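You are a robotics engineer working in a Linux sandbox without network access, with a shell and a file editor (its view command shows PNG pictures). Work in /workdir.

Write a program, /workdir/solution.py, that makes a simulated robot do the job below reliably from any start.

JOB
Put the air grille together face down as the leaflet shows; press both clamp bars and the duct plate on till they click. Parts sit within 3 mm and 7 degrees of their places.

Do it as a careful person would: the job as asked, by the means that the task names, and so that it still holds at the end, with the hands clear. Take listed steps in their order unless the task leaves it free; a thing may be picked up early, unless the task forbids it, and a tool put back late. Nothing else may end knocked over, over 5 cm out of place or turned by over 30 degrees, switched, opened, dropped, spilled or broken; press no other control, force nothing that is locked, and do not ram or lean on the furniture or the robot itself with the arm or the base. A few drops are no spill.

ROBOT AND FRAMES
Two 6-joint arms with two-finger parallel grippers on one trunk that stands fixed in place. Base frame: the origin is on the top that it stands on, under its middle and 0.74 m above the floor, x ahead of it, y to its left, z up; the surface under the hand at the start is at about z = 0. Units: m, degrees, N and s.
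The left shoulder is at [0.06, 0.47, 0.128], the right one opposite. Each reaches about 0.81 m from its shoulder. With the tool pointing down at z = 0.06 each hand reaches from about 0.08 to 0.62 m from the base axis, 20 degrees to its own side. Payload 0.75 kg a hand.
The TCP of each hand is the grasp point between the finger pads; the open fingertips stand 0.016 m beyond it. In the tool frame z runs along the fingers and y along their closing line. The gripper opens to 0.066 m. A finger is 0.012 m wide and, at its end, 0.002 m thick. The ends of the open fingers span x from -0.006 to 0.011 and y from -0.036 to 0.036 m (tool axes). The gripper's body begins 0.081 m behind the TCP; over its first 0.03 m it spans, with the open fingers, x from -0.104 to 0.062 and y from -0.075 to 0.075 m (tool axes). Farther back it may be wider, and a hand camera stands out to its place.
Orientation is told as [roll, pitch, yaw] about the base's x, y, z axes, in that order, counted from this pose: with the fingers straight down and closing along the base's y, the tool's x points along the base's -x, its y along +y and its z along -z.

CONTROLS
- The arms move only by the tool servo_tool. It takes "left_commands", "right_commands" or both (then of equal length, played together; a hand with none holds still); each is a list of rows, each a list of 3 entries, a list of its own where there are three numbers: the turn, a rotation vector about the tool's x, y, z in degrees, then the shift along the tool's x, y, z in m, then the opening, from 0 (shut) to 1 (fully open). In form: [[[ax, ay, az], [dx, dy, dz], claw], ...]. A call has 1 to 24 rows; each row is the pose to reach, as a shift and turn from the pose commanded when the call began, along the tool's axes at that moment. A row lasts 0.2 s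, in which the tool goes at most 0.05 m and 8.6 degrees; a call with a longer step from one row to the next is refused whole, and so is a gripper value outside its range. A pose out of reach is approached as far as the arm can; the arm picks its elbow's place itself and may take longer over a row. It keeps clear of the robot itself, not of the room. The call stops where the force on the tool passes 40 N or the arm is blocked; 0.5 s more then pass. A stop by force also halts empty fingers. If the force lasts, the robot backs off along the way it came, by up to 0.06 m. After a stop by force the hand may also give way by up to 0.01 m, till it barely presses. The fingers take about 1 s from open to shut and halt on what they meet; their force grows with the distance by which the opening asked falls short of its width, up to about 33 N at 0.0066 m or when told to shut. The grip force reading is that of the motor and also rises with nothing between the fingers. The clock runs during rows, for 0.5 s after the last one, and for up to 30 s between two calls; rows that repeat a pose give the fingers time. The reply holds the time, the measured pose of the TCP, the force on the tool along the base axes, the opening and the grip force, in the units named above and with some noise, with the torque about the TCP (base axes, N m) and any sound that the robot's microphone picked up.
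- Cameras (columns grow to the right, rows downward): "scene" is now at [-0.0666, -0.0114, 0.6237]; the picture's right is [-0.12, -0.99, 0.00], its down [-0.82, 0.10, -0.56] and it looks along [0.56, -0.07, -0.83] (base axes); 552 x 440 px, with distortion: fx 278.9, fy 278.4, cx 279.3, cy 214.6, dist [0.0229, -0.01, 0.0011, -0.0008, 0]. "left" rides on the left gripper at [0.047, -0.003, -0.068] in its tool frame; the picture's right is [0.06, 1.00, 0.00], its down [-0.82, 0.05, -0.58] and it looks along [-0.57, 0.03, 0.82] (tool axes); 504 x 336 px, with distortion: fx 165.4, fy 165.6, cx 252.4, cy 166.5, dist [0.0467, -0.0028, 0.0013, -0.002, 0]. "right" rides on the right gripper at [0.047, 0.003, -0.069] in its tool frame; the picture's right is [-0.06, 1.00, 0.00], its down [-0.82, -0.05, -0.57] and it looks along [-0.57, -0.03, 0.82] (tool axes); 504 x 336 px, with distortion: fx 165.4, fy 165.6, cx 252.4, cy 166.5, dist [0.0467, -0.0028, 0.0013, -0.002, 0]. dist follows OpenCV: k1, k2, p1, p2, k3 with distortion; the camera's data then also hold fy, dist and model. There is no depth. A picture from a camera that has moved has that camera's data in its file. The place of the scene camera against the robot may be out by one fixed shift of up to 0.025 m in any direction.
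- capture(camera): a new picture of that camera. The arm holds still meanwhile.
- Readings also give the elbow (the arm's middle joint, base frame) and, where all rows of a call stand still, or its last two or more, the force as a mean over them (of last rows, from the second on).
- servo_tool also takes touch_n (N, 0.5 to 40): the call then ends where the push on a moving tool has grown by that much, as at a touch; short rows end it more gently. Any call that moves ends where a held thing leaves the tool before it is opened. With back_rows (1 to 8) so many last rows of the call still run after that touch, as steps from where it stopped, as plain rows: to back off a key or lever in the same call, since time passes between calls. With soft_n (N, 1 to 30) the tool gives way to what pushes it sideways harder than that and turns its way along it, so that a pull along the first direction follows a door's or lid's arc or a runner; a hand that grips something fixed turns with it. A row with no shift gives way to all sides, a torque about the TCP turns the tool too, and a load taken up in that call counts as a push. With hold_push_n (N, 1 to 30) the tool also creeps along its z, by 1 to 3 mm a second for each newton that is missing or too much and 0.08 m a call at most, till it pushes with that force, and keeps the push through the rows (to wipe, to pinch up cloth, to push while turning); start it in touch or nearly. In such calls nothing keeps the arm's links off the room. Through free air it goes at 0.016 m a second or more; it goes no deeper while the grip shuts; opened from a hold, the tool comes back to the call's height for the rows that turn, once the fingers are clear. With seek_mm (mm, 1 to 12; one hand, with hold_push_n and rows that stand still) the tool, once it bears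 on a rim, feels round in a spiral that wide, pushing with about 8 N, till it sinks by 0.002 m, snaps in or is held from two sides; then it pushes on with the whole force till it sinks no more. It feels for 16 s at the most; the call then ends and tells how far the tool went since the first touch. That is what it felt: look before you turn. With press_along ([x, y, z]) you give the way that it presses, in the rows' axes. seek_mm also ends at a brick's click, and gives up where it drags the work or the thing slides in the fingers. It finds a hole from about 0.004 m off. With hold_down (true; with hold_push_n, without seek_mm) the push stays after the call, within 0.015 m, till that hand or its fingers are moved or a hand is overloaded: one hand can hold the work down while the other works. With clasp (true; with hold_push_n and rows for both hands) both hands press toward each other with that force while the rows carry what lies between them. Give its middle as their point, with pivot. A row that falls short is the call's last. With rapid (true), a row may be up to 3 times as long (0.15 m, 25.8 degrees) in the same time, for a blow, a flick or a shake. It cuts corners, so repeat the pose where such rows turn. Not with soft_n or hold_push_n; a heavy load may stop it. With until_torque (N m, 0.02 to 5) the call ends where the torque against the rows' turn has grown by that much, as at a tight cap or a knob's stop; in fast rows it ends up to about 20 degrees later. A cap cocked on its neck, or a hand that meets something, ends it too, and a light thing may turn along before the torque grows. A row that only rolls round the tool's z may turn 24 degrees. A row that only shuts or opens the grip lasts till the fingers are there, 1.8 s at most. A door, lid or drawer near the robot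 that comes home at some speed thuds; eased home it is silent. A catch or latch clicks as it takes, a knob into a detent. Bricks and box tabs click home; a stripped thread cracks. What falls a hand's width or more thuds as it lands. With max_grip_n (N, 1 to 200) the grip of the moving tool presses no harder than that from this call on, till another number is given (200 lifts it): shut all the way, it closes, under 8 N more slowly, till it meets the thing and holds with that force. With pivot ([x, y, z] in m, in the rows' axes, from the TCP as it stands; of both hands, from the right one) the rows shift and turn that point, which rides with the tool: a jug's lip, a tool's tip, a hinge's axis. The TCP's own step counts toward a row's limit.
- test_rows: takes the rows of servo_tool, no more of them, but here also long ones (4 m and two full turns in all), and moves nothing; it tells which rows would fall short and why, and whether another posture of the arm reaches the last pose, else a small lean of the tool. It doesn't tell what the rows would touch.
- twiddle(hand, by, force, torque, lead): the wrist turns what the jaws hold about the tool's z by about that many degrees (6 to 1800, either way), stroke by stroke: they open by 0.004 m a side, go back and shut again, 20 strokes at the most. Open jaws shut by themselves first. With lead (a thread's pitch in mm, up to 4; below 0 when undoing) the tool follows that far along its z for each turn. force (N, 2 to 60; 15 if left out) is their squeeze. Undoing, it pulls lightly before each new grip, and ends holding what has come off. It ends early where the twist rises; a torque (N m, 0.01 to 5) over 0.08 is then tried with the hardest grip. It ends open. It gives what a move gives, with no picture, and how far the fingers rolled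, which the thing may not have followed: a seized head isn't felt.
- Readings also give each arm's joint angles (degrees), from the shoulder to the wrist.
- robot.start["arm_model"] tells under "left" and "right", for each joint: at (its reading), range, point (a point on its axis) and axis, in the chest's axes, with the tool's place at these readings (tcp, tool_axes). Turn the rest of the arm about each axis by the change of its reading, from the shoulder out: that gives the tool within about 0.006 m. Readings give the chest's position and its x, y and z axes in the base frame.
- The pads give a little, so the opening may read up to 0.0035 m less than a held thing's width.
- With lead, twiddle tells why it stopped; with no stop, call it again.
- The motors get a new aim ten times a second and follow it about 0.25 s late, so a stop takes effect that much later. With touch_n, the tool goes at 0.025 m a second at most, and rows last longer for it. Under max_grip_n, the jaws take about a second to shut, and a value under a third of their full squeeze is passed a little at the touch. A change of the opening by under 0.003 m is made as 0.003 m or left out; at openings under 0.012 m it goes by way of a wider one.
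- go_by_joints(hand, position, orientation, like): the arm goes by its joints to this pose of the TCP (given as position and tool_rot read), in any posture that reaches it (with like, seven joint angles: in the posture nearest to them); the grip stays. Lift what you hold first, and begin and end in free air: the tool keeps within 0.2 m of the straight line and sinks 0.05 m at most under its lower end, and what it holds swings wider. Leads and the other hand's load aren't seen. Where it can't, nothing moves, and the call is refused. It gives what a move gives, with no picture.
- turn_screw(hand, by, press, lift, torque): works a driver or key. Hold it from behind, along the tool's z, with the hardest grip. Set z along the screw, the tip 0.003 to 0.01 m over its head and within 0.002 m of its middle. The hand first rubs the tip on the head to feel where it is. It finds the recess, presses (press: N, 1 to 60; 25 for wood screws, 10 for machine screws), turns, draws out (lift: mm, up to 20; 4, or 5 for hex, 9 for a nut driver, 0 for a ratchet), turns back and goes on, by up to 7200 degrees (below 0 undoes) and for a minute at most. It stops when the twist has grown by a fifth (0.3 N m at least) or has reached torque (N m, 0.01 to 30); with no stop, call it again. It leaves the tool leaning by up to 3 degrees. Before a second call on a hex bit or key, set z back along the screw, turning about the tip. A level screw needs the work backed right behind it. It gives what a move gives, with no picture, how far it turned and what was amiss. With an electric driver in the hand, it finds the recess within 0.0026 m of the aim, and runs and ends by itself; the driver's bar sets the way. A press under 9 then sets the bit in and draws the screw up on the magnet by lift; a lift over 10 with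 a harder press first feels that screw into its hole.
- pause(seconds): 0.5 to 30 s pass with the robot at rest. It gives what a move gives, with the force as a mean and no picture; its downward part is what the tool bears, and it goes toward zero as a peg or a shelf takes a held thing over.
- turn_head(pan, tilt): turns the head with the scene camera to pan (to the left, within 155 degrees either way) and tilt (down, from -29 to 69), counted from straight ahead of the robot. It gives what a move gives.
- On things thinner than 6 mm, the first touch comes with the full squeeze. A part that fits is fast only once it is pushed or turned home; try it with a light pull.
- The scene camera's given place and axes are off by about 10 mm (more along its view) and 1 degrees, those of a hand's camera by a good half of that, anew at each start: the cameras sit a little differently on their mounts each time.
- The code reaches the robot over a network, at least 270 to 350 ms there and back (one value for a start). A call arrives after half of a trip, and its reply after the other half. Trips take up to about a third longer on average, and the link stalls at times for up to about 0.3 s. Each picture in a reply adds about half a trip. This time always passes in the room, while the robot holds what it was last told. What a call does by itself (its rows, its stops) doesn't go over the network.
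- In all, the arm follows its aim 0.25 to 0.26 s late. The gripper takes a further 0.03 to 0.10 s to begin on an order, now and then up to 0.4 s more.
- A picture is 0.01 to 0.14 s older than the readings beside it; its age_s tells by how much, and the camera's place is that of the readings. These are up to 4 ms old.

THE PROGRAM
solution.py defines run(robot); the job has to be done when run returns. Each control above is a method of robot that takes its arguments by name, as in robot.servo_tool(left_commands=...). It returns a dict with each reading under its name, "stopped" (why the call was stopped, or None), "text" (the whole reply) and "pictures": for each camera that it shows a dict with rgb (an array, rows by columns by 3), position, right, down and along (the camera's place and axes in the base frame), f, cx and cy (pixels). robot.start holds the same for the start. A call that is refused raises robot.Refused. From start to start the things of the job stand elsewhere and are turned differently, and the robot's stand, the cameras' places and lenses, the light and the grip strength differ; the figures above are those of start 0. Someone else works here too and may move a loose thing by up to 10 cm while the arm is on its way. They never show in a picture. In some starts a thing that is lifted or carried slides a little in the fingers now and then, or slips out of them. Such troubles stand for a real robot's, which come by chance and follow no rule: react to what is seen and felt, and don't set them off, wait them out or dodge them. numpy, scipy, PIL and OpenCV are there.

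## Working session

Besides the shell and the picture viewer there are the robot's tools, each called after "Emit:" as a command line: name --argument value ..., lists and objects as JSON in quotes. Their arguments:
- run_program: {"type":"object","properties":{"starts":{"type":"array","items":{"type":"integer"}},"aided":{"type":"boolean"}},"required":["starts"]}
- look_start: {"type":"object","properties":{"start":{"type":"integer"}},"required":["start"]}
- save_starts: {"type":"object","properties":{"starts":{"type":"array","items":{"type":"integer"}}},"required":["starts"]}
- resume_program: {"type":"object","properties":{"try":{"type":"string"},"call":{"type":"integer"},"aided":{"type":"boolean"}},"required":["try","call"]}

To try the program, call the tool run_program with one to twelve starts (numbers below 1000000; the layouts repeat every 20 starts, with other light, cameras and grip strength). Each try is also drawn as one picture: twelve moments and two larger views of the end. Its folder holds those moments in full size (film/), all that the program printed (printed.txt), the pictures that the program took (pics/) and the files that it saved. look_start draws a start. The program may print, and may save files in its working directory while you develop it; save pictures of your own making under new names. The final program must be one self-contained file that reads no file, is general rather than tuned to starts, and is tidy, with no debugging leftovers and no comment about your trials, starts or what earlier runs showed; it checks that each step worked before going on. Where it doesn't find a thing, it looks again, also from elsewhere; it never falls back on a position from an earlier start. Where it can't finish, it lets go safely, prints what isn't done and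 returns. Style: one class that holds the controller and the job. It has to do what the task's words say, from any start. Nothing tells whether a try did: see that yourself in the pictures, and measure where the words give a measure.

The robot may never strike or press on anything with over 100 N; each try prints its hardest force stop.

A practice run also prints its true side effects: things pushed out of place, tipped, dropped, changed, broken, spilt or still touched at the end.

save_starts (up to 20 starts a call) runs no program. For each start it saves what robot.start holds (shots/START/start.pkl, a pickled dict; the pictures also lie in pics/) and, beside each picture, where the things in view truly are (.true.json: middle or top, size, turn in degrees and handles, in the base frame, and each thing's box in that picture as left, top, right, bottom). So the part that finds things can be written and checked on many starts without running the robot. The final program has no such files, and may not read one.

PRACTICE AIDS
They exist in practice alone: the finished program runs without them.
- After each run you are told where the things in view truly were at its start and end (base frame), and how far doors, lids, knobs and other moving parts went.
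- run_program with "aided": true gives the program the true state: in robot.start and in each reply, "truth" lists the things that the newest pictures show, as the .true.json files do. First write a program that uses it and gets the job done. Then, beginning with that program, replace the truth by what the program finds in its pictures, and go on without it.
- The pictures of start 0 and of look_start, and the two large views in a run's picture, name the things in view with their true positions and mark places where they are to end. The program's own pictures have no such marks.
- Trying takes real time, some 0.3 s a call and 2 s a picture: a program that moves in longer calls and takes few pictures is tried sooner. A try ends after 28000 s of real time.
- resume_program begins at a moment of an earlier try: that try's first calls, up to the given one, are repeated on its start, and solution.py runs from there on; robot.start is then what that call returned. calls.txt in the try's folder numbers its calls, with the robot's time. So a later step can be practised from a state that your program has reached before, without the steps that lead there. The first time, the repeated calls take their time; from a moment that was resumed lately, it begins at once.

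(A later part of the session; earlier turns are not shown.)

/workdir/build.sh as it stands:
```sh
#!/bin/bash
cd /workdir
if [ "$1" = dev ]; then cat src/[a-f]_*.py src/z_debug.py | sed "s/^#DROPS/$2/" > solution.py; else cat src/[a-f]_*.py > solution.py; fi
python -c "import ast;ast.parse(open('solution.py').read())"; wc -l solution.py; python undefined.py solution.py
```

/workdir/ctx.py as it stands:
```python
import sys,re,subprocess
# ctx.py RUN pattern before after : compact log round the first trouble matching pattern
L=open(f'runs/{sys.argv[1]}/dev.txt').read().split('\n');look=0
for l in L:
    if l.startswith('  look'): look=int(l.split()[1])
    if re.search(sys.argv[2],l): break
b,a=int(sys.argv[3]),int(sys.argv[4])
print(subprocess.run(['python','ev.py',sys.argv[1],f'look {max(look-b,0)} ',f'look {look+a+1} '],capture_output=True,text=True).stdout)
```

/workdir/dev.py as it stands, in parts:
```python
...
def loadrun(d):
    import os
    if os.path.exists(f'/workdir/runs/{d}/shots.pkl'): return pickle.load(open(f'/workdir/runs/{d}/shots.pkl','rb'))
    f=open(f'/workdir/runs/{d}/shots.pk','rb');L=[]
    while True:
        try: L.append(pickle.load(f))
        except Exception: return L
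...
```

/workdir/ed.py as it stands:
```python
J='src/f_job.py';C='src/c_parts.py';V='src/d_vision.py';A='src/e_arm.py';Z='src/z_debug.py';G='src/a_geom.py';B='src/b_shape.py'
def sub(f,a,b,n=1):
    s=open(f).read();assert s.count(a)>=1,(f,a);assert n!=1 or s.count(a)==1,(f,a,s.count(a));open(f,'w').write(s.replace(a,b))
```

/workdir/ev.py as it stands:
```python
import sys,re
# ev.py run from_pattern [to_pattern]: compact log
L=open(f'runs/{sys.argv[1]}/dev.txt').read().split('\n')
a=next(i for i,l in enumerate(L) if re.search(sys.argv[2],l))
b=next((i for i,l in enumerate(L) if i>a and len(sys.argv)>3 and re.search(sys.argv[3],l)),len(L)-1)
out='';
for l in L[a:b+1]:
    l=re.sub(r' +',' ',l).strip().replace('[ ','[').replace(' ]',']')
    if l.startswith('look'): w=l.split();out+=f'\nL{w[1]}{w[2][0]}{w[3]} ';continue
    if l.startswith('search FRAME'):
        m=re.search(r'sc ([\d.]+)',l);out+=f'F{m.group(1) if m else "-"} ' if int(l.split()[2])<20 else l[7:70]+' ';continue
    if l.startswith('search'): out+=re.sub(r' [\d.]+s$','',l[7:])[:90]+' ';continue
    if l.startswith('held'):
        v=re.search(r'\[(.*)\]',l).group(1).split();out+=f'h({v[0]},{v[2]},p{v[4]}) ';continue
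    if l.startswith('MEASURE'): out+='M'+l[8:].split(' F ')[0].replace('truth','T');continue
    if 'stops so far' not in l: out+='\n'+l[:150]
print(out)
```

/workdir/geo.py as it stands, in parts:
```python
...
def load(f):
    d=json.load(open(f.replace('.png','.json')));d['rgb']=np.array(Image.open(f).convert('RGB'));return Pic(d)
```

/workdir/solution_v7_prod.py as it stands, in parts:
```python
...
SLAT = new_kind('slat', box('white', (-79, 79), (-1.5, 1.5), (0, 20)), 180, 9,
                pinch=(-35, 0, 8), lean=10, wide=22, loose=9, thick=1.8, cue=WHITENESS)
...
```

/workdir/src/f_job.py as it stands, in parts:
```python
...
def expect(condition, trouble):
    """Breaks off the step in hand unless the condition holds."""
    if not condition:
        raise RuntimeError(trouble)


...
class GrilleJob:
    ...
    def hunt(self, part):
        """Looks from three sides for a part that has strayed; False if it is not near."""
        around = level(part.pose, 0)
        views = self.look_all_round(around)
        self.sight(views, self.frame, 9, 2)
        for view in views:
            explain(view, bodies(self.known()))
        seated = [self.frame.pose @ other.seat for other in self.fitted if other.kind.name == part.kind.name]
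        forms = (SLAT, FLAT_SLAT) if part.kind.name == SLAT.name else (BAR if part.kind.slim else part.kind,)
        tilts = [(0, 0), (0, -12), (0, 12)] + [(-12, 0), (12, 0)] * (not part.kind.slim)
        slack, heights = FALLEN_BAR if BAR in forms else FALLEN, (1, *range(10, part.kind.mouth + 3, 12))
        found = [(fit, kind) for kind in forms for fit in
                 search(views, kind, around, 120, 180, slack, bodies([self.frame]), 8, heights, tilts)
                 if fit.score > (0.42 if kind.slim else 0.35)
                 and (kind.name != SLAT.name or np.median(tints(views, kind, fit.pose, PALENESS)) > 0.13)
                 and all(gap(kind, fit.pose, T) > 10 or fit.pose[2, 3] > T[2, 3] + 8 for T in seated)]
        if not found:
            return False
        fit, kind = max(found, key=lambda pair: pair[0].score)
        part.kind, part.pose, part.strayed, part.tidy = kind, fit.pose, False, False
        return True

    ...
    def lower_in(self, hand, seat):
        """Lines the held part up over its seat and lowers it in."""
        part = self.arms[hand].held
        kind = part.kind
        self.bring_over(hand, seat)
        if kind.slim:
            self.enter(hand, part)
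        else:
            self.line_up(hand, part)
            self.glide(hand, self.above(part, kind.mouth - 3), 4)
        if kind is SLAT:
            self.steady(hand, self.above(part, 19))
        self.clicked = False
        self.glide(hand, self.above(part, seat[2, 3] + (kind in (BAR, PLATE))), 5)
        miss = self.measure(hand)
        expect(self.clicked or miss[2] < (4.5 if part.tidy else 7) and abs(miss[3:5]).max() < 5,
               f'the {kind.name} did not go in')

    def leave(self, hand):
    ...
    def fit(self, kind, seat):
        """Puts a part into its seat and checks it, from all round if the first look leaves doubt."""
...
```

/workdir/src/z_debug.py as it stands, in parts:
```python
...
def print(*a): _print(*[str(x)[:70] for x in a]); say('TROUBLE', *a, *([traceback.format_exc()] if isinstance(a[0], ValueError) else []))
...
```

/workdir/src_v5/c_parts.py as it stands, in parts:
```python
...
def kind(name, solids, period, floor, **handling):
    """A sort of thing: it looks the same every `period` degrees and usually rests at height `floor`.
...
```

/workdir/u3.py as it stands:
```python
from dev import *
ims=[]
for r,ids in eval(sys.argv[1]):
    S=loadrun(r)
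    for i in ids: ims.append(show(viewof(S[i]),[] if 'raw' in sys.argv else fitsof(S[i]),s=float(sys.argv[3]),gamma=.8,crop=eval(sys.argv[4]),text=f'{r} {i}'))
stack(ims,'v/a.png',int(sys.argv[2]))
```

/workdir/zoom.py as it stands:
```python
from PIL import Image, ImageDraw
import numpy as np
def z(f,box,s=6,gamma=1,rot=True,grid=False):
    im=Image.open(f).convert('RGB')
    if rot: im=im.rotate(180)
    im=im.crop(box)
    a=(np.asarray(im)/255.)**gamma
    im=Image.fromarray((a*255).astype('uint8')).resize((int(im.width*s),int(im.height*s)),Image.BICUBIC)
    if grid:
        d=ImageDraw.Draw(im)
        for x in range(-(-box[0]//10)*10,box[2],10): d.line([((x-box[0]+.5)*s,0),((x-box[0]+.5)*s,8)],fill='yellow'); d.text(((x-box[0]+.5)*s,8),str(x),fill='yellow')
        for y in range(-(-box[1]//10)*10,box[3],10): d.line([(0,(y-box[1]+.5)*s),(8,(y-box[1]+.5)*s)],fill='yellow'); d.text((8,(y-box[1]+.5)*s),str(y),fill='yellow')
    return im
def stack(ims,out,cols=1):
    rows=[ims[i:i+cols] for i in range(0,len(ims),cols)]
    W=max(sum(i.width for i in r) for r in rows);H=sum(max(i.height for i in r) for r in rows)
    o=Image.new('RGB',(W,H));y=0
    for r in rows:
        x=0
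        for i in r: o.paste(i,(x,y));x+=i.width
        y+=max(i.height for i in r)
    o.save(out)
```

```bash
cd /workdir && cat /tmp/bash_jobs.1000/f448c841a72d/stdout; cat > h5.py <<'E'
import pickle,numpy as np,warnings
warnings.simplefilter('ignore');np.set_printoptions(precision=2,suppress=True,linewidth=200)
R=pickle.load(open('h4.pkl','rb'))
true=[r for r in R if np.linalg.norm(r['e'][1:])<9 and abs(r['e'][0])<15];false=[r for r in R if np.linalg.norm(r['e'][1:])>=14]
print(len(R),len(true),len(false))
def ridge(r,w,cue):
    p=np.nanmedian(r['prof']@np.array(cue,float),1)       # view x offset
    return np.nanmax(p[:,8-w:9+w],1)
V={'old':lambda r:np.median(r['old']),
   'pale1 med':lambda r:np.nanmedian(ridge(r,2,(-1,0,1))),
   'pale2 med':lambda r:np.nanmedian(ridge(r,4,(-1,0,1))),
   'blue2 med':lambda r:np.nanmedian(ridge(r,4,(0,0,1))),
   'blue1 med':lambda r:np.nanmedian(ridge(r,2,(0,0,1))),
   'mix2':lambda r:np.nanmedian(ridge(r,4,(-1,0,1.5))),
   'old max':lambda r:np.max(r['old'])}
for n,f in V.items():
    t=np.sort([f(r) for r in true]);g=np.sort([f(r) for r in false])[::-1]
    print(n,'true low',t[:8],'false high',g[:12])
print('true',[(r['run'][4:],r['i'],round(float(r['score']),2),np.round(r['old'],2).tolist()) for r in true if np.median(r['old'])<.16])
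print('false scores',np.sort([r['score'] for r in false])[::-1][:20]);print('true scores',np.sort([r['score'] for r in true])[:40])
print('false passing',[(r['run'][4:],r['i'],round(float(r['score']),2),r['at'].round().tolist()) for r in false if np.median(r['old'])>.13])
E
python h5.py
```

```text
68
289
289 102 70
old true low [-0.44 -0.16 -0.15 -0.14 -0.14 -0.11 -0.05 -0.01] false high [ 0.2   0.19  0.19  0.18  0.18  0.17  0.11  0.1   0.06  0.05  0.03 -0.05]
pale1 med true low [-0.11 -0.11 -0.1  -0.1  -0.09  0.05  0.11  0.17] false high [0.29 0.26 0.24 0.24 0.22 0.19 0.15 0.15 0.13 0.1  0.1  0.03]
pale2 med true low [-0.1  -0.1  -0.1  -0.02  0.14  0.16  0.17  0.17] false high [0.29 0.28 0.24 0.24 0.22 0.21 0.15 0.15 0.13 0.11 0.1  0.04]
blue2 med true low [-0.3  -0.25 -0.24 -0.23 -0.14 -0.06  0.24  0.25] false high [0.57 0.54 0.52 0.47 0.46 0.42 0.28 0.16 0.15 0.15 0.14 0.13]
blue1 med true low [-0.59 -0.58 -0.37 -0.25 -0.24 -0.23 -0.2  -0.04] false high [0.54 0.51 0.51 0.46 0.43 0.38 0.28 0.16 0.15 0.14 0.13 0.12]
mix2 true low [-0.24 -0.23 -0.23 -0.19  0.06  0.13  0.29  0.29] false high [0.56 0.55 0.51 0.46 0.45 0.44 0.3  0.17 0.11 0.06 0.05 0.03]
old max true low [-0.42 -0.08 -0.05 -0.03 -0.03  0.    0.08  0.13] false high [0.25 0.23 0.22 0.22 0.21 0.18 0.14 0.13 0.12 0.07 0.06 0.04]
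true [('start44', 29, 0.75, [0.1599999964237213, 0.15000000596046448, 0.11999999731779099]), ('start44', 29, 0.58, [0.1599999964237213, 0.15000000596046448, 0.10999999940395355]), ('start45', 41, 0.44, [-0.18000000715255737, -0.1599999964237213, 0.18000000715255737]), ('start54', 20, 0.71, [0.15000000596046448, 0.14000000059604645, 0.12999999523162842]), ('start54', 20, 0.52, [0.15000000596046448, 0.14000000059604645, 0.12999999523162842]), ('start62', 21, 0.54, [0.12999999523162842, -0.0, 0.18000000715255737]), ('start62', 33, 0.52, [0.12999999523162842, 0.10000000149011612, 0.17000000178813934]), ('start62', 39, 0.51, [0.11999999731779099, 0.11999999731779099, 0.18000000715255737]), ('start62', 51, 0.51, [0.11999999731779099, 0.07999999821186066, 0.1599999964237213]), ('start64', 50, 0.46, [0.17000000178813934, 0.11999999731779099, 0.10000000149011612]), ('start65', 19, 0.49, [0.14000000059604645, 0.17000000178813934, 0.09000000357627869]), ('start65', 25, 0.55, [0.20000000298023224, 0.15000000596046448, 0.14000000059604645]), ('start65', 31, 0.46, [0.1599999964237213, 0.15000000596046448, 0.11999999731779099]), ('start65', 49, 0.66, [0.2199999988079071, 0.15000000596046448, 0.1599999964237213]), ('start65', 49, 0.44, [0.2199999988079071, 0.14000000059604645, 0.15000000596046448]), ('start68', 48, 0.6, [0.1899999976158142, 0.15000000596046448, 0.12999999523162842]), ('start120', 20, 0.63, [0.1599999964237213, 0.10000000149011612, 0.05999999865889549]), ('start210', 57, 0.7, [0.15000000596046448, 0.14000000059604645, 0.14000000059604645]), ('start216', 33, 0.55, [-0.15000000596046448, -0.14000000059604645, -0.029999999329447746]), ('start216', 33, 0.5, [-0.15000000596046448, -0.14000000059604645, -0.05000000074505806]), ('start216', 33, 0.48, [-0.1599999964237213, -0.15000000596046448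, -0.029999999329447746]), ('start321', 72, 0.77, [-0.10999999940395355, -0.1599999964237213, -0.07999999821186066]), ('start321', 72, 0.62, [-0.44999998807907104, -0.4399999976158142, -0.41999998688697815]), ('start321', 78, 0.82, [0.07999999821186066, 0.019999999552965164, 0.07999999821186066]), ('start339', 74, 0.64, [0.11999999731779099, 0.10000000149011612, 0.12999999523162842]), ('start2', 23, 0.52, [0.1599999964237213, 0.17000000178813934, 0.1599999964237213]), ('start2', 28, 0.63, [0.15000000596046448, 0.15000000596046448, 0.17000000178813934]), ('start4', 21, 0.44, [-0.05000000074505806, -0.10999999940395355, 0.0]), ('start5', 11, 0.67, [0.15000000596046448, 0.15000000596046448, 0.17000000178813934]), ('start5', 21, 0.55, [-0.009999999776482582, -0.03999999910593033, 0.20999999344348907])]
false scores [0.72 0.69 0.68 0.67 0.67 0.65 0.64 0.64 0.64 0.63 0.63 0.63 0.62 0.62 0.61 0.6  0.59 0.57 0.56 0.55]
true scores [0.43 0.44 0.44 0.44 0.46 0.46 0.46 0.46 0.47 0.47 0.48 0.48 0.49 0.49 0.49 0.49 0.49 0.5  0.5  0.51 0.51 0.51 0.52 0.52 0.52 0.52 0.52 0.54 0.54 0.54 0.54 0.54 0.54 0.55 0.55 0.55 0.55 0.55 0.56
 0.57]
false passing [('start60', 20, 0.57, [316.0, 9.0, 11.0]), ('start60', 20, 0.53, [330.0, -11.0, 4.0]), ('start60', 53, 0.43, [351.0, 245.0, 14.0]), ('start64', 67, 0.46, [309.0, 85.0, 35.0]), ('start8', 11, 0.48, [237.0, 194.0, 2.0]), ('start19', 28, 0.47, [421.0, 177.0, 7.0])]
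```

```bash
cd /workdir && cat >> h5.py <<'E'
print('----')
from collections import defaultdict,Counter
H=defaultdict(list)
for r in R: H[r['run'][4:],r['i']].append(r)
istrue=lambda r:np.linalg.norm(r['e'][1:])<9 and abs(r['e'][0])<15
isnear=lambda r:np.linalg.norm(r['e'][1:])<14
for n,f,ths in (('old',V['old'],(.13,.08)),('pale1',V['pale1 med'],(.1,.13,.16,.18)),('pale2',V['pale2 med'],(.13,.16,.18)),('blue2',V['blue2 med'],(.2,)),('mix2',V['mix2'],(.2,))):
    for th in ths:
        c=Counter();bad=[]
        for k,L in H.items():
            A=[r for r in L if f(r)>th];b=max(A,key=lambda r:r['score'],default=None);has=any(map(istrue,L))
            o='ok' if b and istrue(b) else 'slid' if b and isnear(b) else 'WRONG' if b else 'MISSED' if has else 'none'
            c[o]+=1
            if o in('WRONG','MISSED'): bad.append(f'{k[0][5:]}/{k[1]}{o[0]}')
        print(n,th,dict(c),bad)
E
python h5.py | sed -n '/----/,$p'; python u3.py "[('034_start321',[72,73,74,78,79,80])]" 3 1 None
```

```text
----
old 0.13 {'ok': 54, 'MISSED': 1, 'none': 7, 'slid': 1} ['339/74M']
old 0.08 {'ok': 55, 'none': 7, 'slid': 1} []
pale1 0.1 {'ok': 55, 'none': 7, 'slid': 1} []
pale1 0.13 {'ok': 55, 'none': 7, 'slid': 1} []
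pale1 0.16 {'ok': 55, 'none': 7, 'slid': 1} []
pale1 0.18 {'ok': 52, 'MISSED': 3, 'none': 7, 'slid': 1} ['54/20M', '339/74M', '5/11M']
pale2 0.13 {'ok': 55, 'none': 7, 'slid': 1} []
pale2 0.16 {'ok': 55, 'none': 7, 'slid': 1} []
pale2 0.18 {'ok': 52, 'MISSED': 3, 'none': 7, 'slid': 1} ['54/20M', '339/74M', '5/11M']
blue2 0.2 {'ok': 55, 'none': 7, 'slid': 1} []
mix2 0.2 {'ok': 55, 'none': 7, 'slid': 1} []
```

View /workdir/v/a.png

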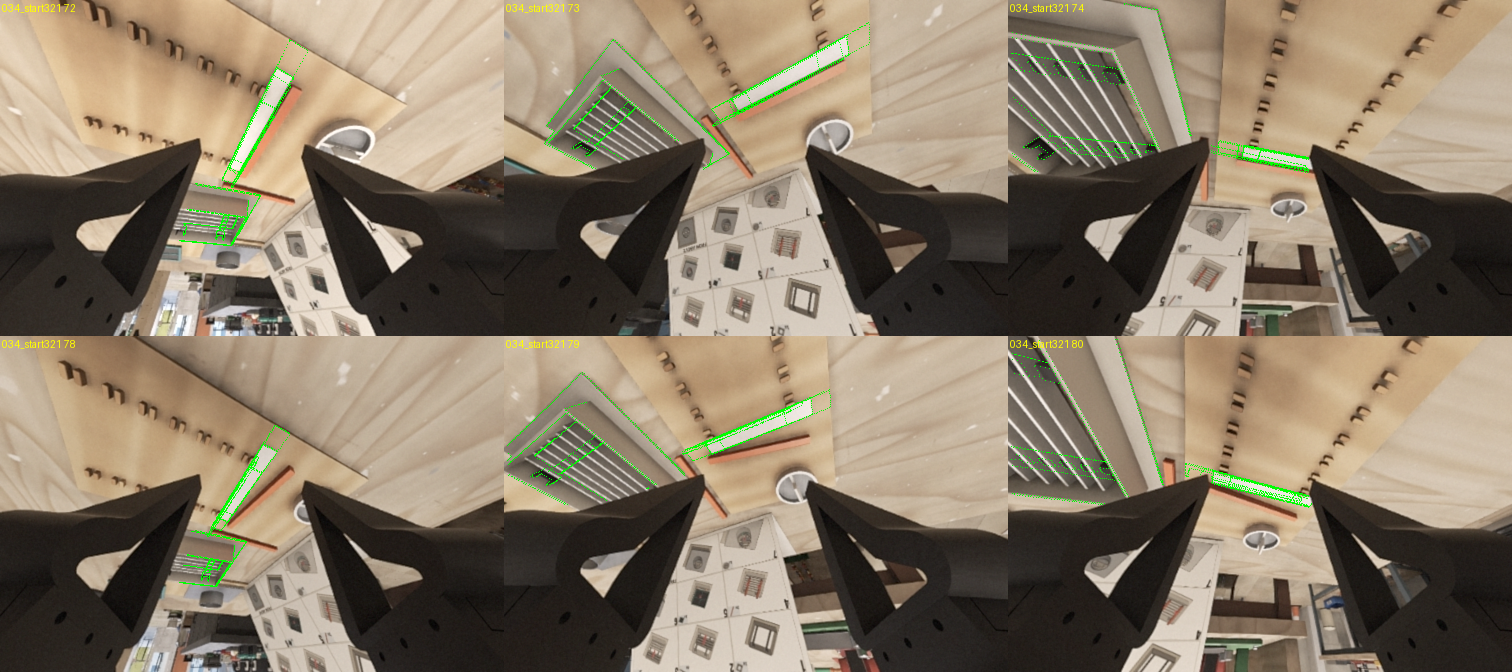

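```bash
cd /workdir && python - <<'E'
from dev import *
S=loadrun('034_start321');p=None
for i,s in enumerate(S):
    F=[t for t in s['truth'] or [] if t['name']=='grille frame']
    if F:
        c=np.array(F[0]['centre'][:2])*1000
        if p is not None and norm(c-p)>4: print(i,'#',s['call'],c,F[0]['yaw'],len(s['fitted']))
        p=c
E
python ctx.py 034_start321 "cannot be brought" 16 10 | cut -c1-150
```

```text
100 # 392 [273.  12.] 4.0 6
127 # 524 [276.   5.] 3.0 7
155 # 672 [279.   5.] 3.0 8
172 # 770 [283.  12.] 3.0 8

L80l#295 F0.73 SLAT 120 sc 0.82 d [-0.2 11.4 11.8 84.8 1. 0.1] [0.34, 0.32] FLAT_SLAT 120 sc 0.91 d [-0.1 1.6 11.1 -1.6 0.5 0.4] [0.69, 0.66] 
>> HUNT True FLAT_SLAT [397.2 281.3 12.3] yaw 85 tilt 2 truth [402. 279. 11.] yaw -95.0 tilt 90
L81l#297 FLAT_SLAT 20 sc 0.94 d [0.4 0.1 -0.9 0. 0. -0.] [0.62] 
PLAN left FLAT_SLAT 6 lean 0 at [397.2 281.7 10.1 -1.6 -0.8 85.4] tidy False
L82l#299 FLAT_SLAT 6 sc 0.95 d [0.1 -0.3 -0.1 0. 0. 0.1] [] 
grip left 0 -> 18.7 #302 32.8
>> hand_over ['left'] {} #303
L83r#309 
L84r#311 SLAT 15 sc 0.52 d [-2.9 0.9 2. 2.6 0.3 -1.4] [0.46] 
PLAN right SLAT 6 lean 20 at [292.1 7. 130.1 1.1 -65.4 166.3] tidy False
L85r#313 SLAT 6 sc 0.63 d [-4.8 0.6 7.1 -0. -0.2 0.3] [0.54] 
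grip right 0 -> 1.8 #317 33.1
grip left 30 -> 29.9 #318 0.1
L86r#323 F0.67 h(1.,0.,p-0.) M[8.5 -16.1 59. -1.9 0.2 0.2] T [19.3 -16. 55.] yaw 0 tilt 178
L87r#329 F0.69 h(-2.2,-5.5,p9.2) M[-2.3 -0.8 39. -0.2 9.3 -0.2] T [11.1 -0.5 41.] yaw 0 tilt 180
L88r#333 F0.69 h(1.3,5.6,p-9.) M[1.6 -0.4 51.6 0.1 -8.7 -0.3] T [12.1 -0.6 50.] yaw 0 tilt 171
L89r#337 F0.71 h(0.,0.,p-0.) M[-0.5 0.5 46.2 0. 0. 0.3] T [11.2 0.5 43.] yaw 0 tilt 180
L90r#339 F0.70 h(0.9,3.4,p-5.5) M[-0.6 -0.1 37.5 -0.2 -5. -0.1] T [10.1 -0.4 35.] yaw 0 tilt 175
L91r#346 F0.69 h(0.,0.,p-0.) M[0.1 0.1 42.9 -0.1 -0.1 -0.] T [10.1 -0.4 39.] yaw 0 tilt 180
L92r#348 F0.70 h(0.5,1.8,p-3.) M[-0.7 -0.4 39.2 0.1 -2.9 -0.2] T [8.1 -0.3 36.] yaw 0 tilt 177
L93r#355 F0.68 h(0.6,2.2,p-3.5) M[-0.6 -1.1 40.3 -0.6 -3.2 0.] T [6.1 -1.2 38.] yaw 0 tilt 176
L94r#361 F0.53 h(1.,4.,p-6.5) M[3.6 1.4 54.3 0.1 -6.5 -0.1] T [8.3 2.7 62.] yaw 0 tilt 172
L95r#367 F0.68 h(0.3,1.1,p-1.7) M[-6.9 -11.8 33.6 -0.2 -1.3 0.2] T [-0.5 -11.9 31.] yaw 0 tilt 178
L96r#373 F0.68 h(0.,0.2,p-0.2) M[-7.8 -22.6 34.1 -1.3 0.4 -0.7] T [-1.1 -22.9 32.] yaw 0 tilt 179
TROUBLE the slat cannot be brought over its seat
>> free_hands [] {'let_go': False} #373
>> find_frame [] {} #376
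L97l#379 FRAME 120 sc 0.78 d [-0.5 -2.8 0.2 -0. -0.1 0.6] [0.58, 0.55] 5 
L98l#382 F0.78 
PLAN left FRAME 6 lean 0 at [364.2 20.8 0.1 -0.1 -0.2 3.5] tidy True
L99l#384 F0.73 
grip left 0 -> 3.6 #387 32.7
grip left 20 -> 19.8 #389 0.1
L100l#392 F0.79 
L101r#396 F0.68 h(2.3,0.,p-0.) M[13.1 -1.2 54.7 -1.2 0.6 0.9] T [18.2 -1.1 53.] yaw 1 tilt 179
L102r#400 F0.68 h(-0.,-0.2,p0.2) M[-0.5 0.1 46.2 -0.1 -0.1 0.] T [5.2 -0.2 44.] yaw 0 tilt 180
L103r#402 F0.68 h(0.7,2.6,p-4.2) M[0.3 0.8 36.2 0.2 -4.4 0.2] T [5.3 0.8 34.] yaw 1 tilt 176
L104r#406 F0.66 h(-0.2,-0.6,p1.) M[0.1 0.8 47. -0. 0.8 0.] T [4.3 0.9 44.] yaw 0 tilt 180
L105r#408 F0.67 h(0.8,3.1,p-5.) M[0.6 0.4 35.2 0.2 -5.1 0.1] T [4.2 -0.1 33.] yaw 0 tilt 175
L106r#413 F0.65 h(-0.1,-0.3,p0.5) M[0.4 0.9 45.6 0. 0.7 -0.1] T [2.3 1. 44.] yaw 0 tilt 179
L107r#419 
```

```bash
cd /workdir && python - <<'E'
from ed import *
sub(J,'''        expect(self.clicked or miss[2] < (4.5 if part.tidy else 7) and abs(miss[3:5]).max() < 5,
               f'the {kind.name} did not go in')
''','''        # A slat that has sunk in the fingers seems higher than it is; it only has to be down between the teeth.
        leeway = 10 if kind is SLAT else 4.5 if part.tidy else 7
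        expect(self.clicked or miss[2] < leeway and abs(miss[3:5]).max() < 5, f'the {kind.name} did not go in')
''')
sub(J,"if fit.score > (0.42 if kind.slim else 0.35)","if fit.score > (0.42 if kind.slim else 0.35) * self.strictness")
sub(J,"PALENESS)) > 0.13)","PALENESS)) > 0.08)")
E
./build.sh dev; rm -rf src_v8; cp -r src src_v8
```

```text
1594 solution.py
undefined []
no attr [] unused methods [] unused globals [] long []
```

Emit:
run_program --starts '[339,359,358,350,346,341,343,351]' --aided true

```text
start 339: the program ran to its end; ended at 859 s after 401 calls; force stops 0; side effects: none; picture: runs/035_start339/film.png
truly, at the start (base frame, m): grille frame middle [0.376, 0.025, 0.022], turned 174.0 degrees; grille slat middle [0.223, 0.3, 0.019], turned -89.0 degrees; grille slat middle [0.251, 0.301, 0.019], turned -89.0 degrees; grille slat middle [0.279, 0.301, 0.019], turned -89.0 degrees; grille slat middle [0.307, 0.301, 0.019], turned -89.0 degrees; grille slat middle [0.335, 0.302, 0.019], turned -89.0 degrees; grille slat middle [0.363, 0.302, 0.019], turned -89.0 degrees; grille slat middle [0.391, 0.303, 0.019], turned -89.0 degrees; filter cassette middle [0.233, -0.239, 0.021], turned 114.0 degrees; draught shutter middle [0.515, 0.305, 0.028], turned -89.0 degrees; clamp bar middle [0.425, 0.303, 0.014], turned 1.0 degrees; clamp bar middle [0.457, 0.304, 0.014], turned 1.0 degrees; duct plate middle [0.49, -0.316, 0.032], turned -110.0 degrees; grille filter board middle [0.39, -0.225, 0.005], turned -90.0 degrees; grille slat board middle [0.378, 0.303, 0.009], turned -89.0 degrees; air grille leaflet middle [0.676, 0.02, 0.133], turned -90.0 degrees
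truly, at the end (base frame, m): grille frame middle [0.383, 0.022, 0.022], turned 175.0 degrees; draught shutter middle [0.383, 0.022, 0.079], turned -6.0 degrees; duct plate middle [0.383, 0.022, 0.059], turned -95.0 degrees; grille slat board middle [0.379, 0.302, 0.009], turned -89.0 degrees; grille filter board middle [0.39, -0.225, 0.005], turned -90.0 degrees
The grille is assembled.

start 359: the program ran to its end; ended at 830 s after 386 calls; force stops 0; side effects: none; picture: runs/035_start359/film.png
truly, at the start (base frame, m): grille frame middle [0.376, 0.025, 0.022], turned 174.0 degrees; grille slat middle [0.223, 0.3, 0.019], turned -89.0 degrees; grille slat middle [0.251, 0.301, 0.019], turned -89.0 degrees; grille slat middle [0.279, 0.301, 0.019], turned -89.0 degrees; grille slat middle [0.307, 0.301, 0.019], turned -89.0 degrees; grille slat middle [0.335, 0.302, 0.019], turned -89.0 degrees; grille slat middle [0.363, 0.302, 0.019], turned -89.0 degrees; grille slat middle [0.391, 0.303, 0.019], turned -89.0 degrees; filter cassette middle [0.233, -0.239, 0.021], turned 114.0 degrees; draught shutter middle [0.515, 0.305, 0.028], turned -89.0 degrees; clamp bar middle [0.425, 0.303, 0.014], turned 1.0 degrees; clamp bar middle [0.457, 0.304, 0.014], turned 1.0 degrees; duct plate middle [0.49, -0.316, 0.032], turned -110.0 degrees; grille filter board middle [0.39, -0.225, 0.005], turned -90.0 degrees; grille slat board middle [0.378, 0.303, 0.009], turned -89.0 degrees; air grille leaflet middle [0.676, 0.02, 0.133], turned -90.0 degrees
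truly, at the end (base frame, m): grille frame middle [0.381, 0.022, 0.022], turned 174.0 degrees; draught shutter middle [0.381, 0.022, 0.079], turned -6.0 degrees; duct plate middle [0.381, 0.022, 0.059], turned -96.0 degrees; grille slat board middle [0.378, 0.303, 0.009], turned -89.0 degrees; grille filter board middle [0.39, -0.225, 0.005], turned -90.0 degrees
The grille is assembled.

start 358: the program ran to its end; ended at 884 s after 400 calls; force stops 0; side effects: none; picture: runs/035_start358/film.png
truly, at the start (base frame, m): grille frame middle [0.329, -0.045, 0.022], turned -98.0 degrees; grille slat middle [0.225, 0.22, 0.019], turned -90.0 degrees; grille slat middle [0.253, 0.22, 0.019], turned -90.0 degrees; grille slat middle [0.281, 0.22, 0.019], turned -90.0 degrees; grille slat middle [0.309, 0.22, 0.019], turned -90.0 degrees; grille slat middle [0.337, 0.22, 0.019], turned -90.0 degrees; grille slat middle [0.365, 0.22, 0.019], turned -90.0 degrees; grille slat middle [0.393, 0.22, 0.019], turned -90.0 degrees; filter cassette middle [0.292, -0.297, 0.021], turned -90.0 degrees; draught shutter middle [0.524, 0.186, 0.028], turned -5.0 degrees; clamp bar middle [0.427, 0.22, 0.014], turned 0.0 degrees; clamp bar middle [0.459, 0.22, 0.014], turned 0.0 degrees; duct plate middle [0.487, -0.296, 0.032], turned -90.0 degrees; grille slat board middle [0.38, 0.22, 0.009], turned -90.0 degrees; grille filter board middle [0.392, -0.297, 0.005], turned -90.0 degrees; air grille leaflet middle [0.677, -0.05, 0.133], turned -90.0 degrees
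truly, at the end (base frame, m): grille frame middle [0.336, -0.056, 0.022], turned -98.0 degrees; draught shutter middle [0.336, -0.057, 0.079], turned -97.0 degrees; duct plate middle [0.336, -0.056, 0.059], turned -98.0 degrees; grille filter board middle [0.392, -0.297, 0.005], turned -90.0 degrees; grille slat board middle [0.381, 0.22, 0.009], turned -90.0 degrees
The grille is assembled.

start 350: the program ran to its end; ended at 785 s after 373 calls; force stops 0; side effects: none; picture: runs/035_start350/film.png
truly, at the start (base frame, m): grille frame middle [0.289, -0.035, 0.022], turned -94.0 degrees; grille slat middle [0.175, 0.22, 0.019], turned -90.0 degrees; grille slat middle [0.203, 0.22, 0.019], turned -90.0 degrees; grille slat middle [0.231, 0.22, 0.019], turned -90.0 degrees; grille slat middle [0.259, 0.22, 0.019], turned -90.0 degrees; grille slat middle [0.287, 0.22, 0.019], turned -90.0 degrees; grille slat middle [0.315, 0.22, 0.019], turned -90.0 degrees; grille slat middle [0.343, 0.22, 0.019], turned -90.0 degrees; filter cassette middle [0.18, -0.299, 0.021], turned 139.0 degrees; draught shutter middle [0.475, 0.28, 0.028], turned -14.0 degrees; clamp bar middle [0.375, 0.176, 0.014], turned 179.0 degrees; clamp bar middle [0.452, 0.121, 0.014], turned -14.0 degrees; duct plate middle [0.434, -0.285, 0.032], turned -91.0 degrees; grille slat board middle [0.33, 0.22, 0.009], turned -90.0 degrees; grille filter board middle [0.338, -0.284, 0.005], turned -91.0 degrees; air grille leaflet middle [0.628, -0.043, 0.133], turned -91.0 degrees
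truly, at the end (base frame, m): grille frame middle [0.293, -0.041, 0.022], turned -95.0 degrees; draught shutter middle [0.293, -0.04, 0.079], turned -94.0 degrees; duct plate middle [0.293, -0.041, 0.059], turned -95.0 degrees; grille filter board middle [0.338, -0.284, 0.005], turned -91.0 degrees; grille slat board middle [0.33, 0.22, 0.009], turned -90.0 degrees
The grille is assembled.

start 346: the program ran to its end; ended at 914 s after 440 calls; force stops 0; side effects: none; picture: runs/035_start346/film.png
truly, at the start (base frame, m): grille frame middle [0.38, -0.033, 0.022], turned -170.0 degrees; grille slat middle [0.22, 0.218, 0.019], turned -88.0 degrees; grille slat middle [0.248, 0.219, 0.019], turned -88.0 degrees; grille slat middle [0.276, 0.22, 0.019], turned -88.0 degrees; grille slat middle [0.304, 0.221, 0.019], turned -88.0 degrees; grille slat middle [0.332, 0.221, 0.019], turned -88.0 degrees; grille slat middle [0.36, 0.222, 0.019], turned -88.0 degrees; grille slat middle [0.388, 0.223, 0.019], turned -88.0 degrees; filter cassette middle [0.227, -0.291, 0.021], turned 175.0 degrees; draught shutter middle [0.56, 0.296, 0.027], turned 132.0 degrees; clamp bar middle [0.422, 0.224, 0.014], turned 2.0 degrees; clamp bar middle [0.454, 0.225, 0.014], turned 2.0 degrees; duct plate middle [0.485, -0.275, 0.032], turned -90.0 degrees; grille slat board middle [0.375, 0.223, 0.009], turned -88.0 degrees; grille filter board middle [0.39, -0.275, 0.005], turned -90.0 degrees; air grille leaflet middle [0.676, -0.03, 0.133], turned -90.0 degrees
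truly, at the end (base frame, m): grille frame middle [0.384, -0.032, 0.022], turned 168.0 degrees; draught shutter middle [0.385, -0.033, 0.079], turned 167.0 degrees; duct plate middle [0.384, -0.032, 0.059], turned -102.0 degrees; grille filter board middle [0.39, -0.275, 0.005], turned -90.0 degrees; grille slat board middle [0.376, 0.223, 0.009], turned -88.0 degrees
The grille is assembled.

start 341: the program ran to its end; ended at 1028 s after 498 calls; force stops 0; side effects: none; picture: runs/035_start341/film.png
truly, at the start (base frame, m): grille frame middle [0.37, 0.02, 0.022], turned 2.0 degrees; grille slat middle [0.219, 0.288, 0.019], turned -95.0 degrees; grille slat middle [0.247, 0.285, 0.019], turned -95.0 degrees; grille slat middle [0.275, 0.283, 0.019], turned -95.0 degrees; grille slat middle [0.303, 0.28, 0.019], turned -95.0 degrees; grille slat middle [0.331, 0.278, 0.019], turned -95.0 degrees; grille slat middle [0.359, 0.276, 0.019], turned -95.0 degrees; grille slat middle [0.387, 0.273, 0.019], turned -95.0 degrees; filter cassette middle [0.25, -0.293, 0.021], turned -179.0 degrees; draught shutter middle [0.523, 0.301, 0.028], turned 2.0 degrees; clamp bar middle [0.42, 0.27, 0.014], turned -5.0 degrees; clamp bar middle [0.468, 0.136, 0.005], turned -95.0 degrees; duct plate middle [0.485, -0.225, 0.032], turned -90.0 degrees; grille slat board middle [0.374, 0.274, 0.009], turned -95.0 degrees; grille filter board middle [0.39, -0.225, 0.005], turned -90.0 degrees; air grille leaflet middle [0.676, 0.02, 0.133], turned -90.0 degrees
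truly, at the end (base frame, m): grille frame middle [0.384, 0.004, 0.022], turned 3.0 degrees; draught shutter middle [0.385, 0.004, 0.079], turned 2.0 degrees; duct plate middle [0.384, 0.004, 0.059], turned -177.0 degrees; grille slat board middle [0.374, 0.274, 0.009], turned -95.0 degrees; grille filter board middle [0.39, -0.225, 0.005], turned -90.0 degrees
The grille is assembled.

start 343: the program ran to its end; ended at 905 s after 417 calls; force stops 0; side effects: none; picture: runs/035_start343/film.png
truly, at the start (base frame, m): grille frame middle [0.295, 0.017, 0.022], turned 2.0 degrees; grille slat middle [0.225, 0.27, 0.019], turned -90.0 degrees; grille slat middle [0.253, 0.27, 0.019], turned -90.0 degrees; grille slat middle [0.281, 0.27, 0.019], turned -90.0 degrees; grille slat middle [0.309, 0.27, 0.019], turned -90.0 degrees; grille slat middle [0.337, 0.27, 0.019], turned -90.0 degrees; grille slat middle [0.365, 0.27, 0.019], turned -90.0 degrees; grille slat middle [0.393, 0.27, 0.019], turned -90.0 degrees; filter cassette middle [0.227, -0.236, 0.021], turned -75.0 degrees; draught shutter middle [0.569, 0.324, 0.026], turned 94.0 degrees; clamp bar middle [0.427, 0.27, 0.014], turned 0.0 degrees; clamp bar middle [0.459, 0.27, 0.014], turned 0.0 degrees; duct plate middle [0.487, -0.222, 0.032], turned -90.0 degrees; grille slat board middle [0.38, 0.27, 0.009], turned -90.0 degrees; grille filter board middle [0.392, -0.221, 0.005], turned -90.0 degrees; air grille leaflet middle [0.679, 0.023, 0.133], turned -90.0 degrees
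truly, at the end (base frame, m): grille frame middle [0.299, 0.013, 0.022], turned 2.0 degrees; draught shutter middle [0.299, 0.012, 0.079], turned -180.0 degrees; duct plate middle [0.299, 0.013, 0.059], turned -88.0 degrees; grille slat board middle [0.38, 0.272, 0.009], turned -91.0 degrees; grille filter board middle [0.392, -0.221, 0.005], turned -90.0 degrees
stopped in row 4 (left hand): the held thing left the tool; the comman
The grille is assembled.

start 351: the program ran to its end; ended at 908 s after 419 calls; force stops 0; side effects: none; picture: runs/035_start351/film.png
truly, at the start (base frame, m): grille frame middle [0.33, 0.011, 0.022], turned -92.0 degrees; grille slat middle [0.22, 0.27, 0.019], turned -90.0 degrees; grille slat middle [0.248, 0.27, 0.019], turned -90.0 degrees; grille slat middle [0.276, 0.27, 0.019], turned -90.0 degrees; grille slat middle [0.304, 0.269, 0.019], turned -90.0 degrees; grille slat middle [0.332, 0.269, 0.019], turned -90.0 degrees; grille slat middle [0.36, 0.269, 0.019], turned -90.0 degrees; grille slat middle [0.388, 0.269, 0.019], turned -90.0 degrees; filter cassette middle [0.222, -0.303, 0.021], turned -97.0 degrees; draught shutter middle [0.564, 0.34, 0.026], turned -174.0 degrees; clamp bar middle [0.422, 0.269, 0.014], turned 0.0 degrees; clamp bar middle [0.454, 0.269, 0.014], turned 0.0 degrees; duct plate middle [0.487, -0.274, 0.032], turned -90.0 degrees; grille slat board middle [0.375, 0.269, 0.009], turned -90.0 degrees; grille filter board middle [0.392, -0.274, 0.005], turned -90.0 degrees; air grille leaflet middle [0.679, -0.03, 0.133], turned -90.0 degrees
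truly, at the end (base frame, m): grille frame middle [0.337, 0.008, 0.022], turned -92.0 degrees; draught shutter middle [0.338, 0.007, 0.079], turned 89.0 degrees; duct plate middle [0.337, 0.008, 0.059], turned -92.0 degrees; grille slat board middle [0.374, 0.271, 0.009], turned -91.0 degrees; grille filter board middle [0.392, -0.274, 0.005], turned -90.0 degrees
stopped in row 5 (left hand): the held thing left the tool; the comman
stopped in row 6 (left hand): the held thing left the tool; the comman
the clamp bar is not where it was
The grille is assembled.
```

```bash
cd /workdir && python chk.py 035 2>&1 | tail -40; cat build.sh; ls src src_v8; diff -r src src_v8 && echo same
```

```text
035_start339 slat7 1.5/0/0 bar2 0.7/0/0 cas1 0.0/0/0 pl1 0.0/0/0 sh1 0.5/1/0 snaps 3 pops 0 thud 0 hunts 1 troubles 0 ['END 12 calls 401 time 858.7 rss 381']
035_start341 slat7 1.0/0/0 bar2 1.0/0/0 cas1 1.0/0/0 pl1 0.0/0/0 sh1 1.1/1/0 snaps 3 pops 0 thud 0 hunts 0 troubles 0 ['END 12 calls 498 time 1027.5 rss 393']
035_start343 slat7 1.6/0/0 bar2 0.3/0/0 cas1 1.0/0/0 pl1 0.0/0/0 sh1 1.1/2/0 snaps 3 pops 0 thud 0 hunts 2 troubles 1 ['END 12 calls 417 time 904.4 rss 546']
035_start346 slat7 1.5/1/0 bar2 0.4/1/0 cas1 0.0/1/0 pl1 0.0/0/0 sh1 1.5/1/0 snaps 3 pops 0 thud 0 hunts 1 troubles 0 ['END 12 calls 440 time 913.5 rss 418']
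035_start350 slat7 1.7/1/0 bar2 0.4/0/0 cas1 1.0/0/0 pl1 0.0/0/0 sh1 1.1/1/0 snaps 3 pops 0 thud 0 hunts 0 troubles 0 ['END 12 calls 373 time 784.9 rss 389']
035_start351 slat7 0.7/0/0 bar2 0.3/0/0 cas1 1.0/0/0 pl1 0.0/0/0 sh1 1.5/1/0 snaps 3 pops 0 thud 0 hunts 3 troubles 3 ['END 12 calls 419 time 908.3 rss 381']
035_start358 slat7 1.7/0/0 bar2 1.2/0/0 cas1 0.0/0/0 pl1 0.0/0/0 sh1 1.1/1/0 snaps 3 pops 0 thud 0 hunts 2 troubles 0 ['END 12 calls 400 time 883.4 rss 468']
035_start359 slat7 1.1/0/0 bar2 0.8/0/0 cas1 0.0/0/0 pl1 0.0/0/0 sh1 0.5/0/0 snaps 3 pops 0 thud 0 hunts 0 troubles 0 ['END 12 calls 386 time 830.1 rss 386']
#!/bin/bash
cd /workdir
if [ "$1" = dev ]; then cat src/[a-f]_*.py src/z_debug.py | sed "s/^#DROPS/$2/" > solution.py; else cat src/[a-f]_*.py > solution.py; fi
python -c "import ast;ast.parse(open('solution.py').read())"; wc -l solution.py; python undefined.py solution.py
src:
a_geom.py
b_shape.py
c_parts.py
d_vision.py
e_arm.py
f_job.py
z_debug.py

src_v8:
a_geom.py
b_shape.py
c_parts.py
d_vision.py
e_arm.py
f_job.py
z_debug.py
same
```

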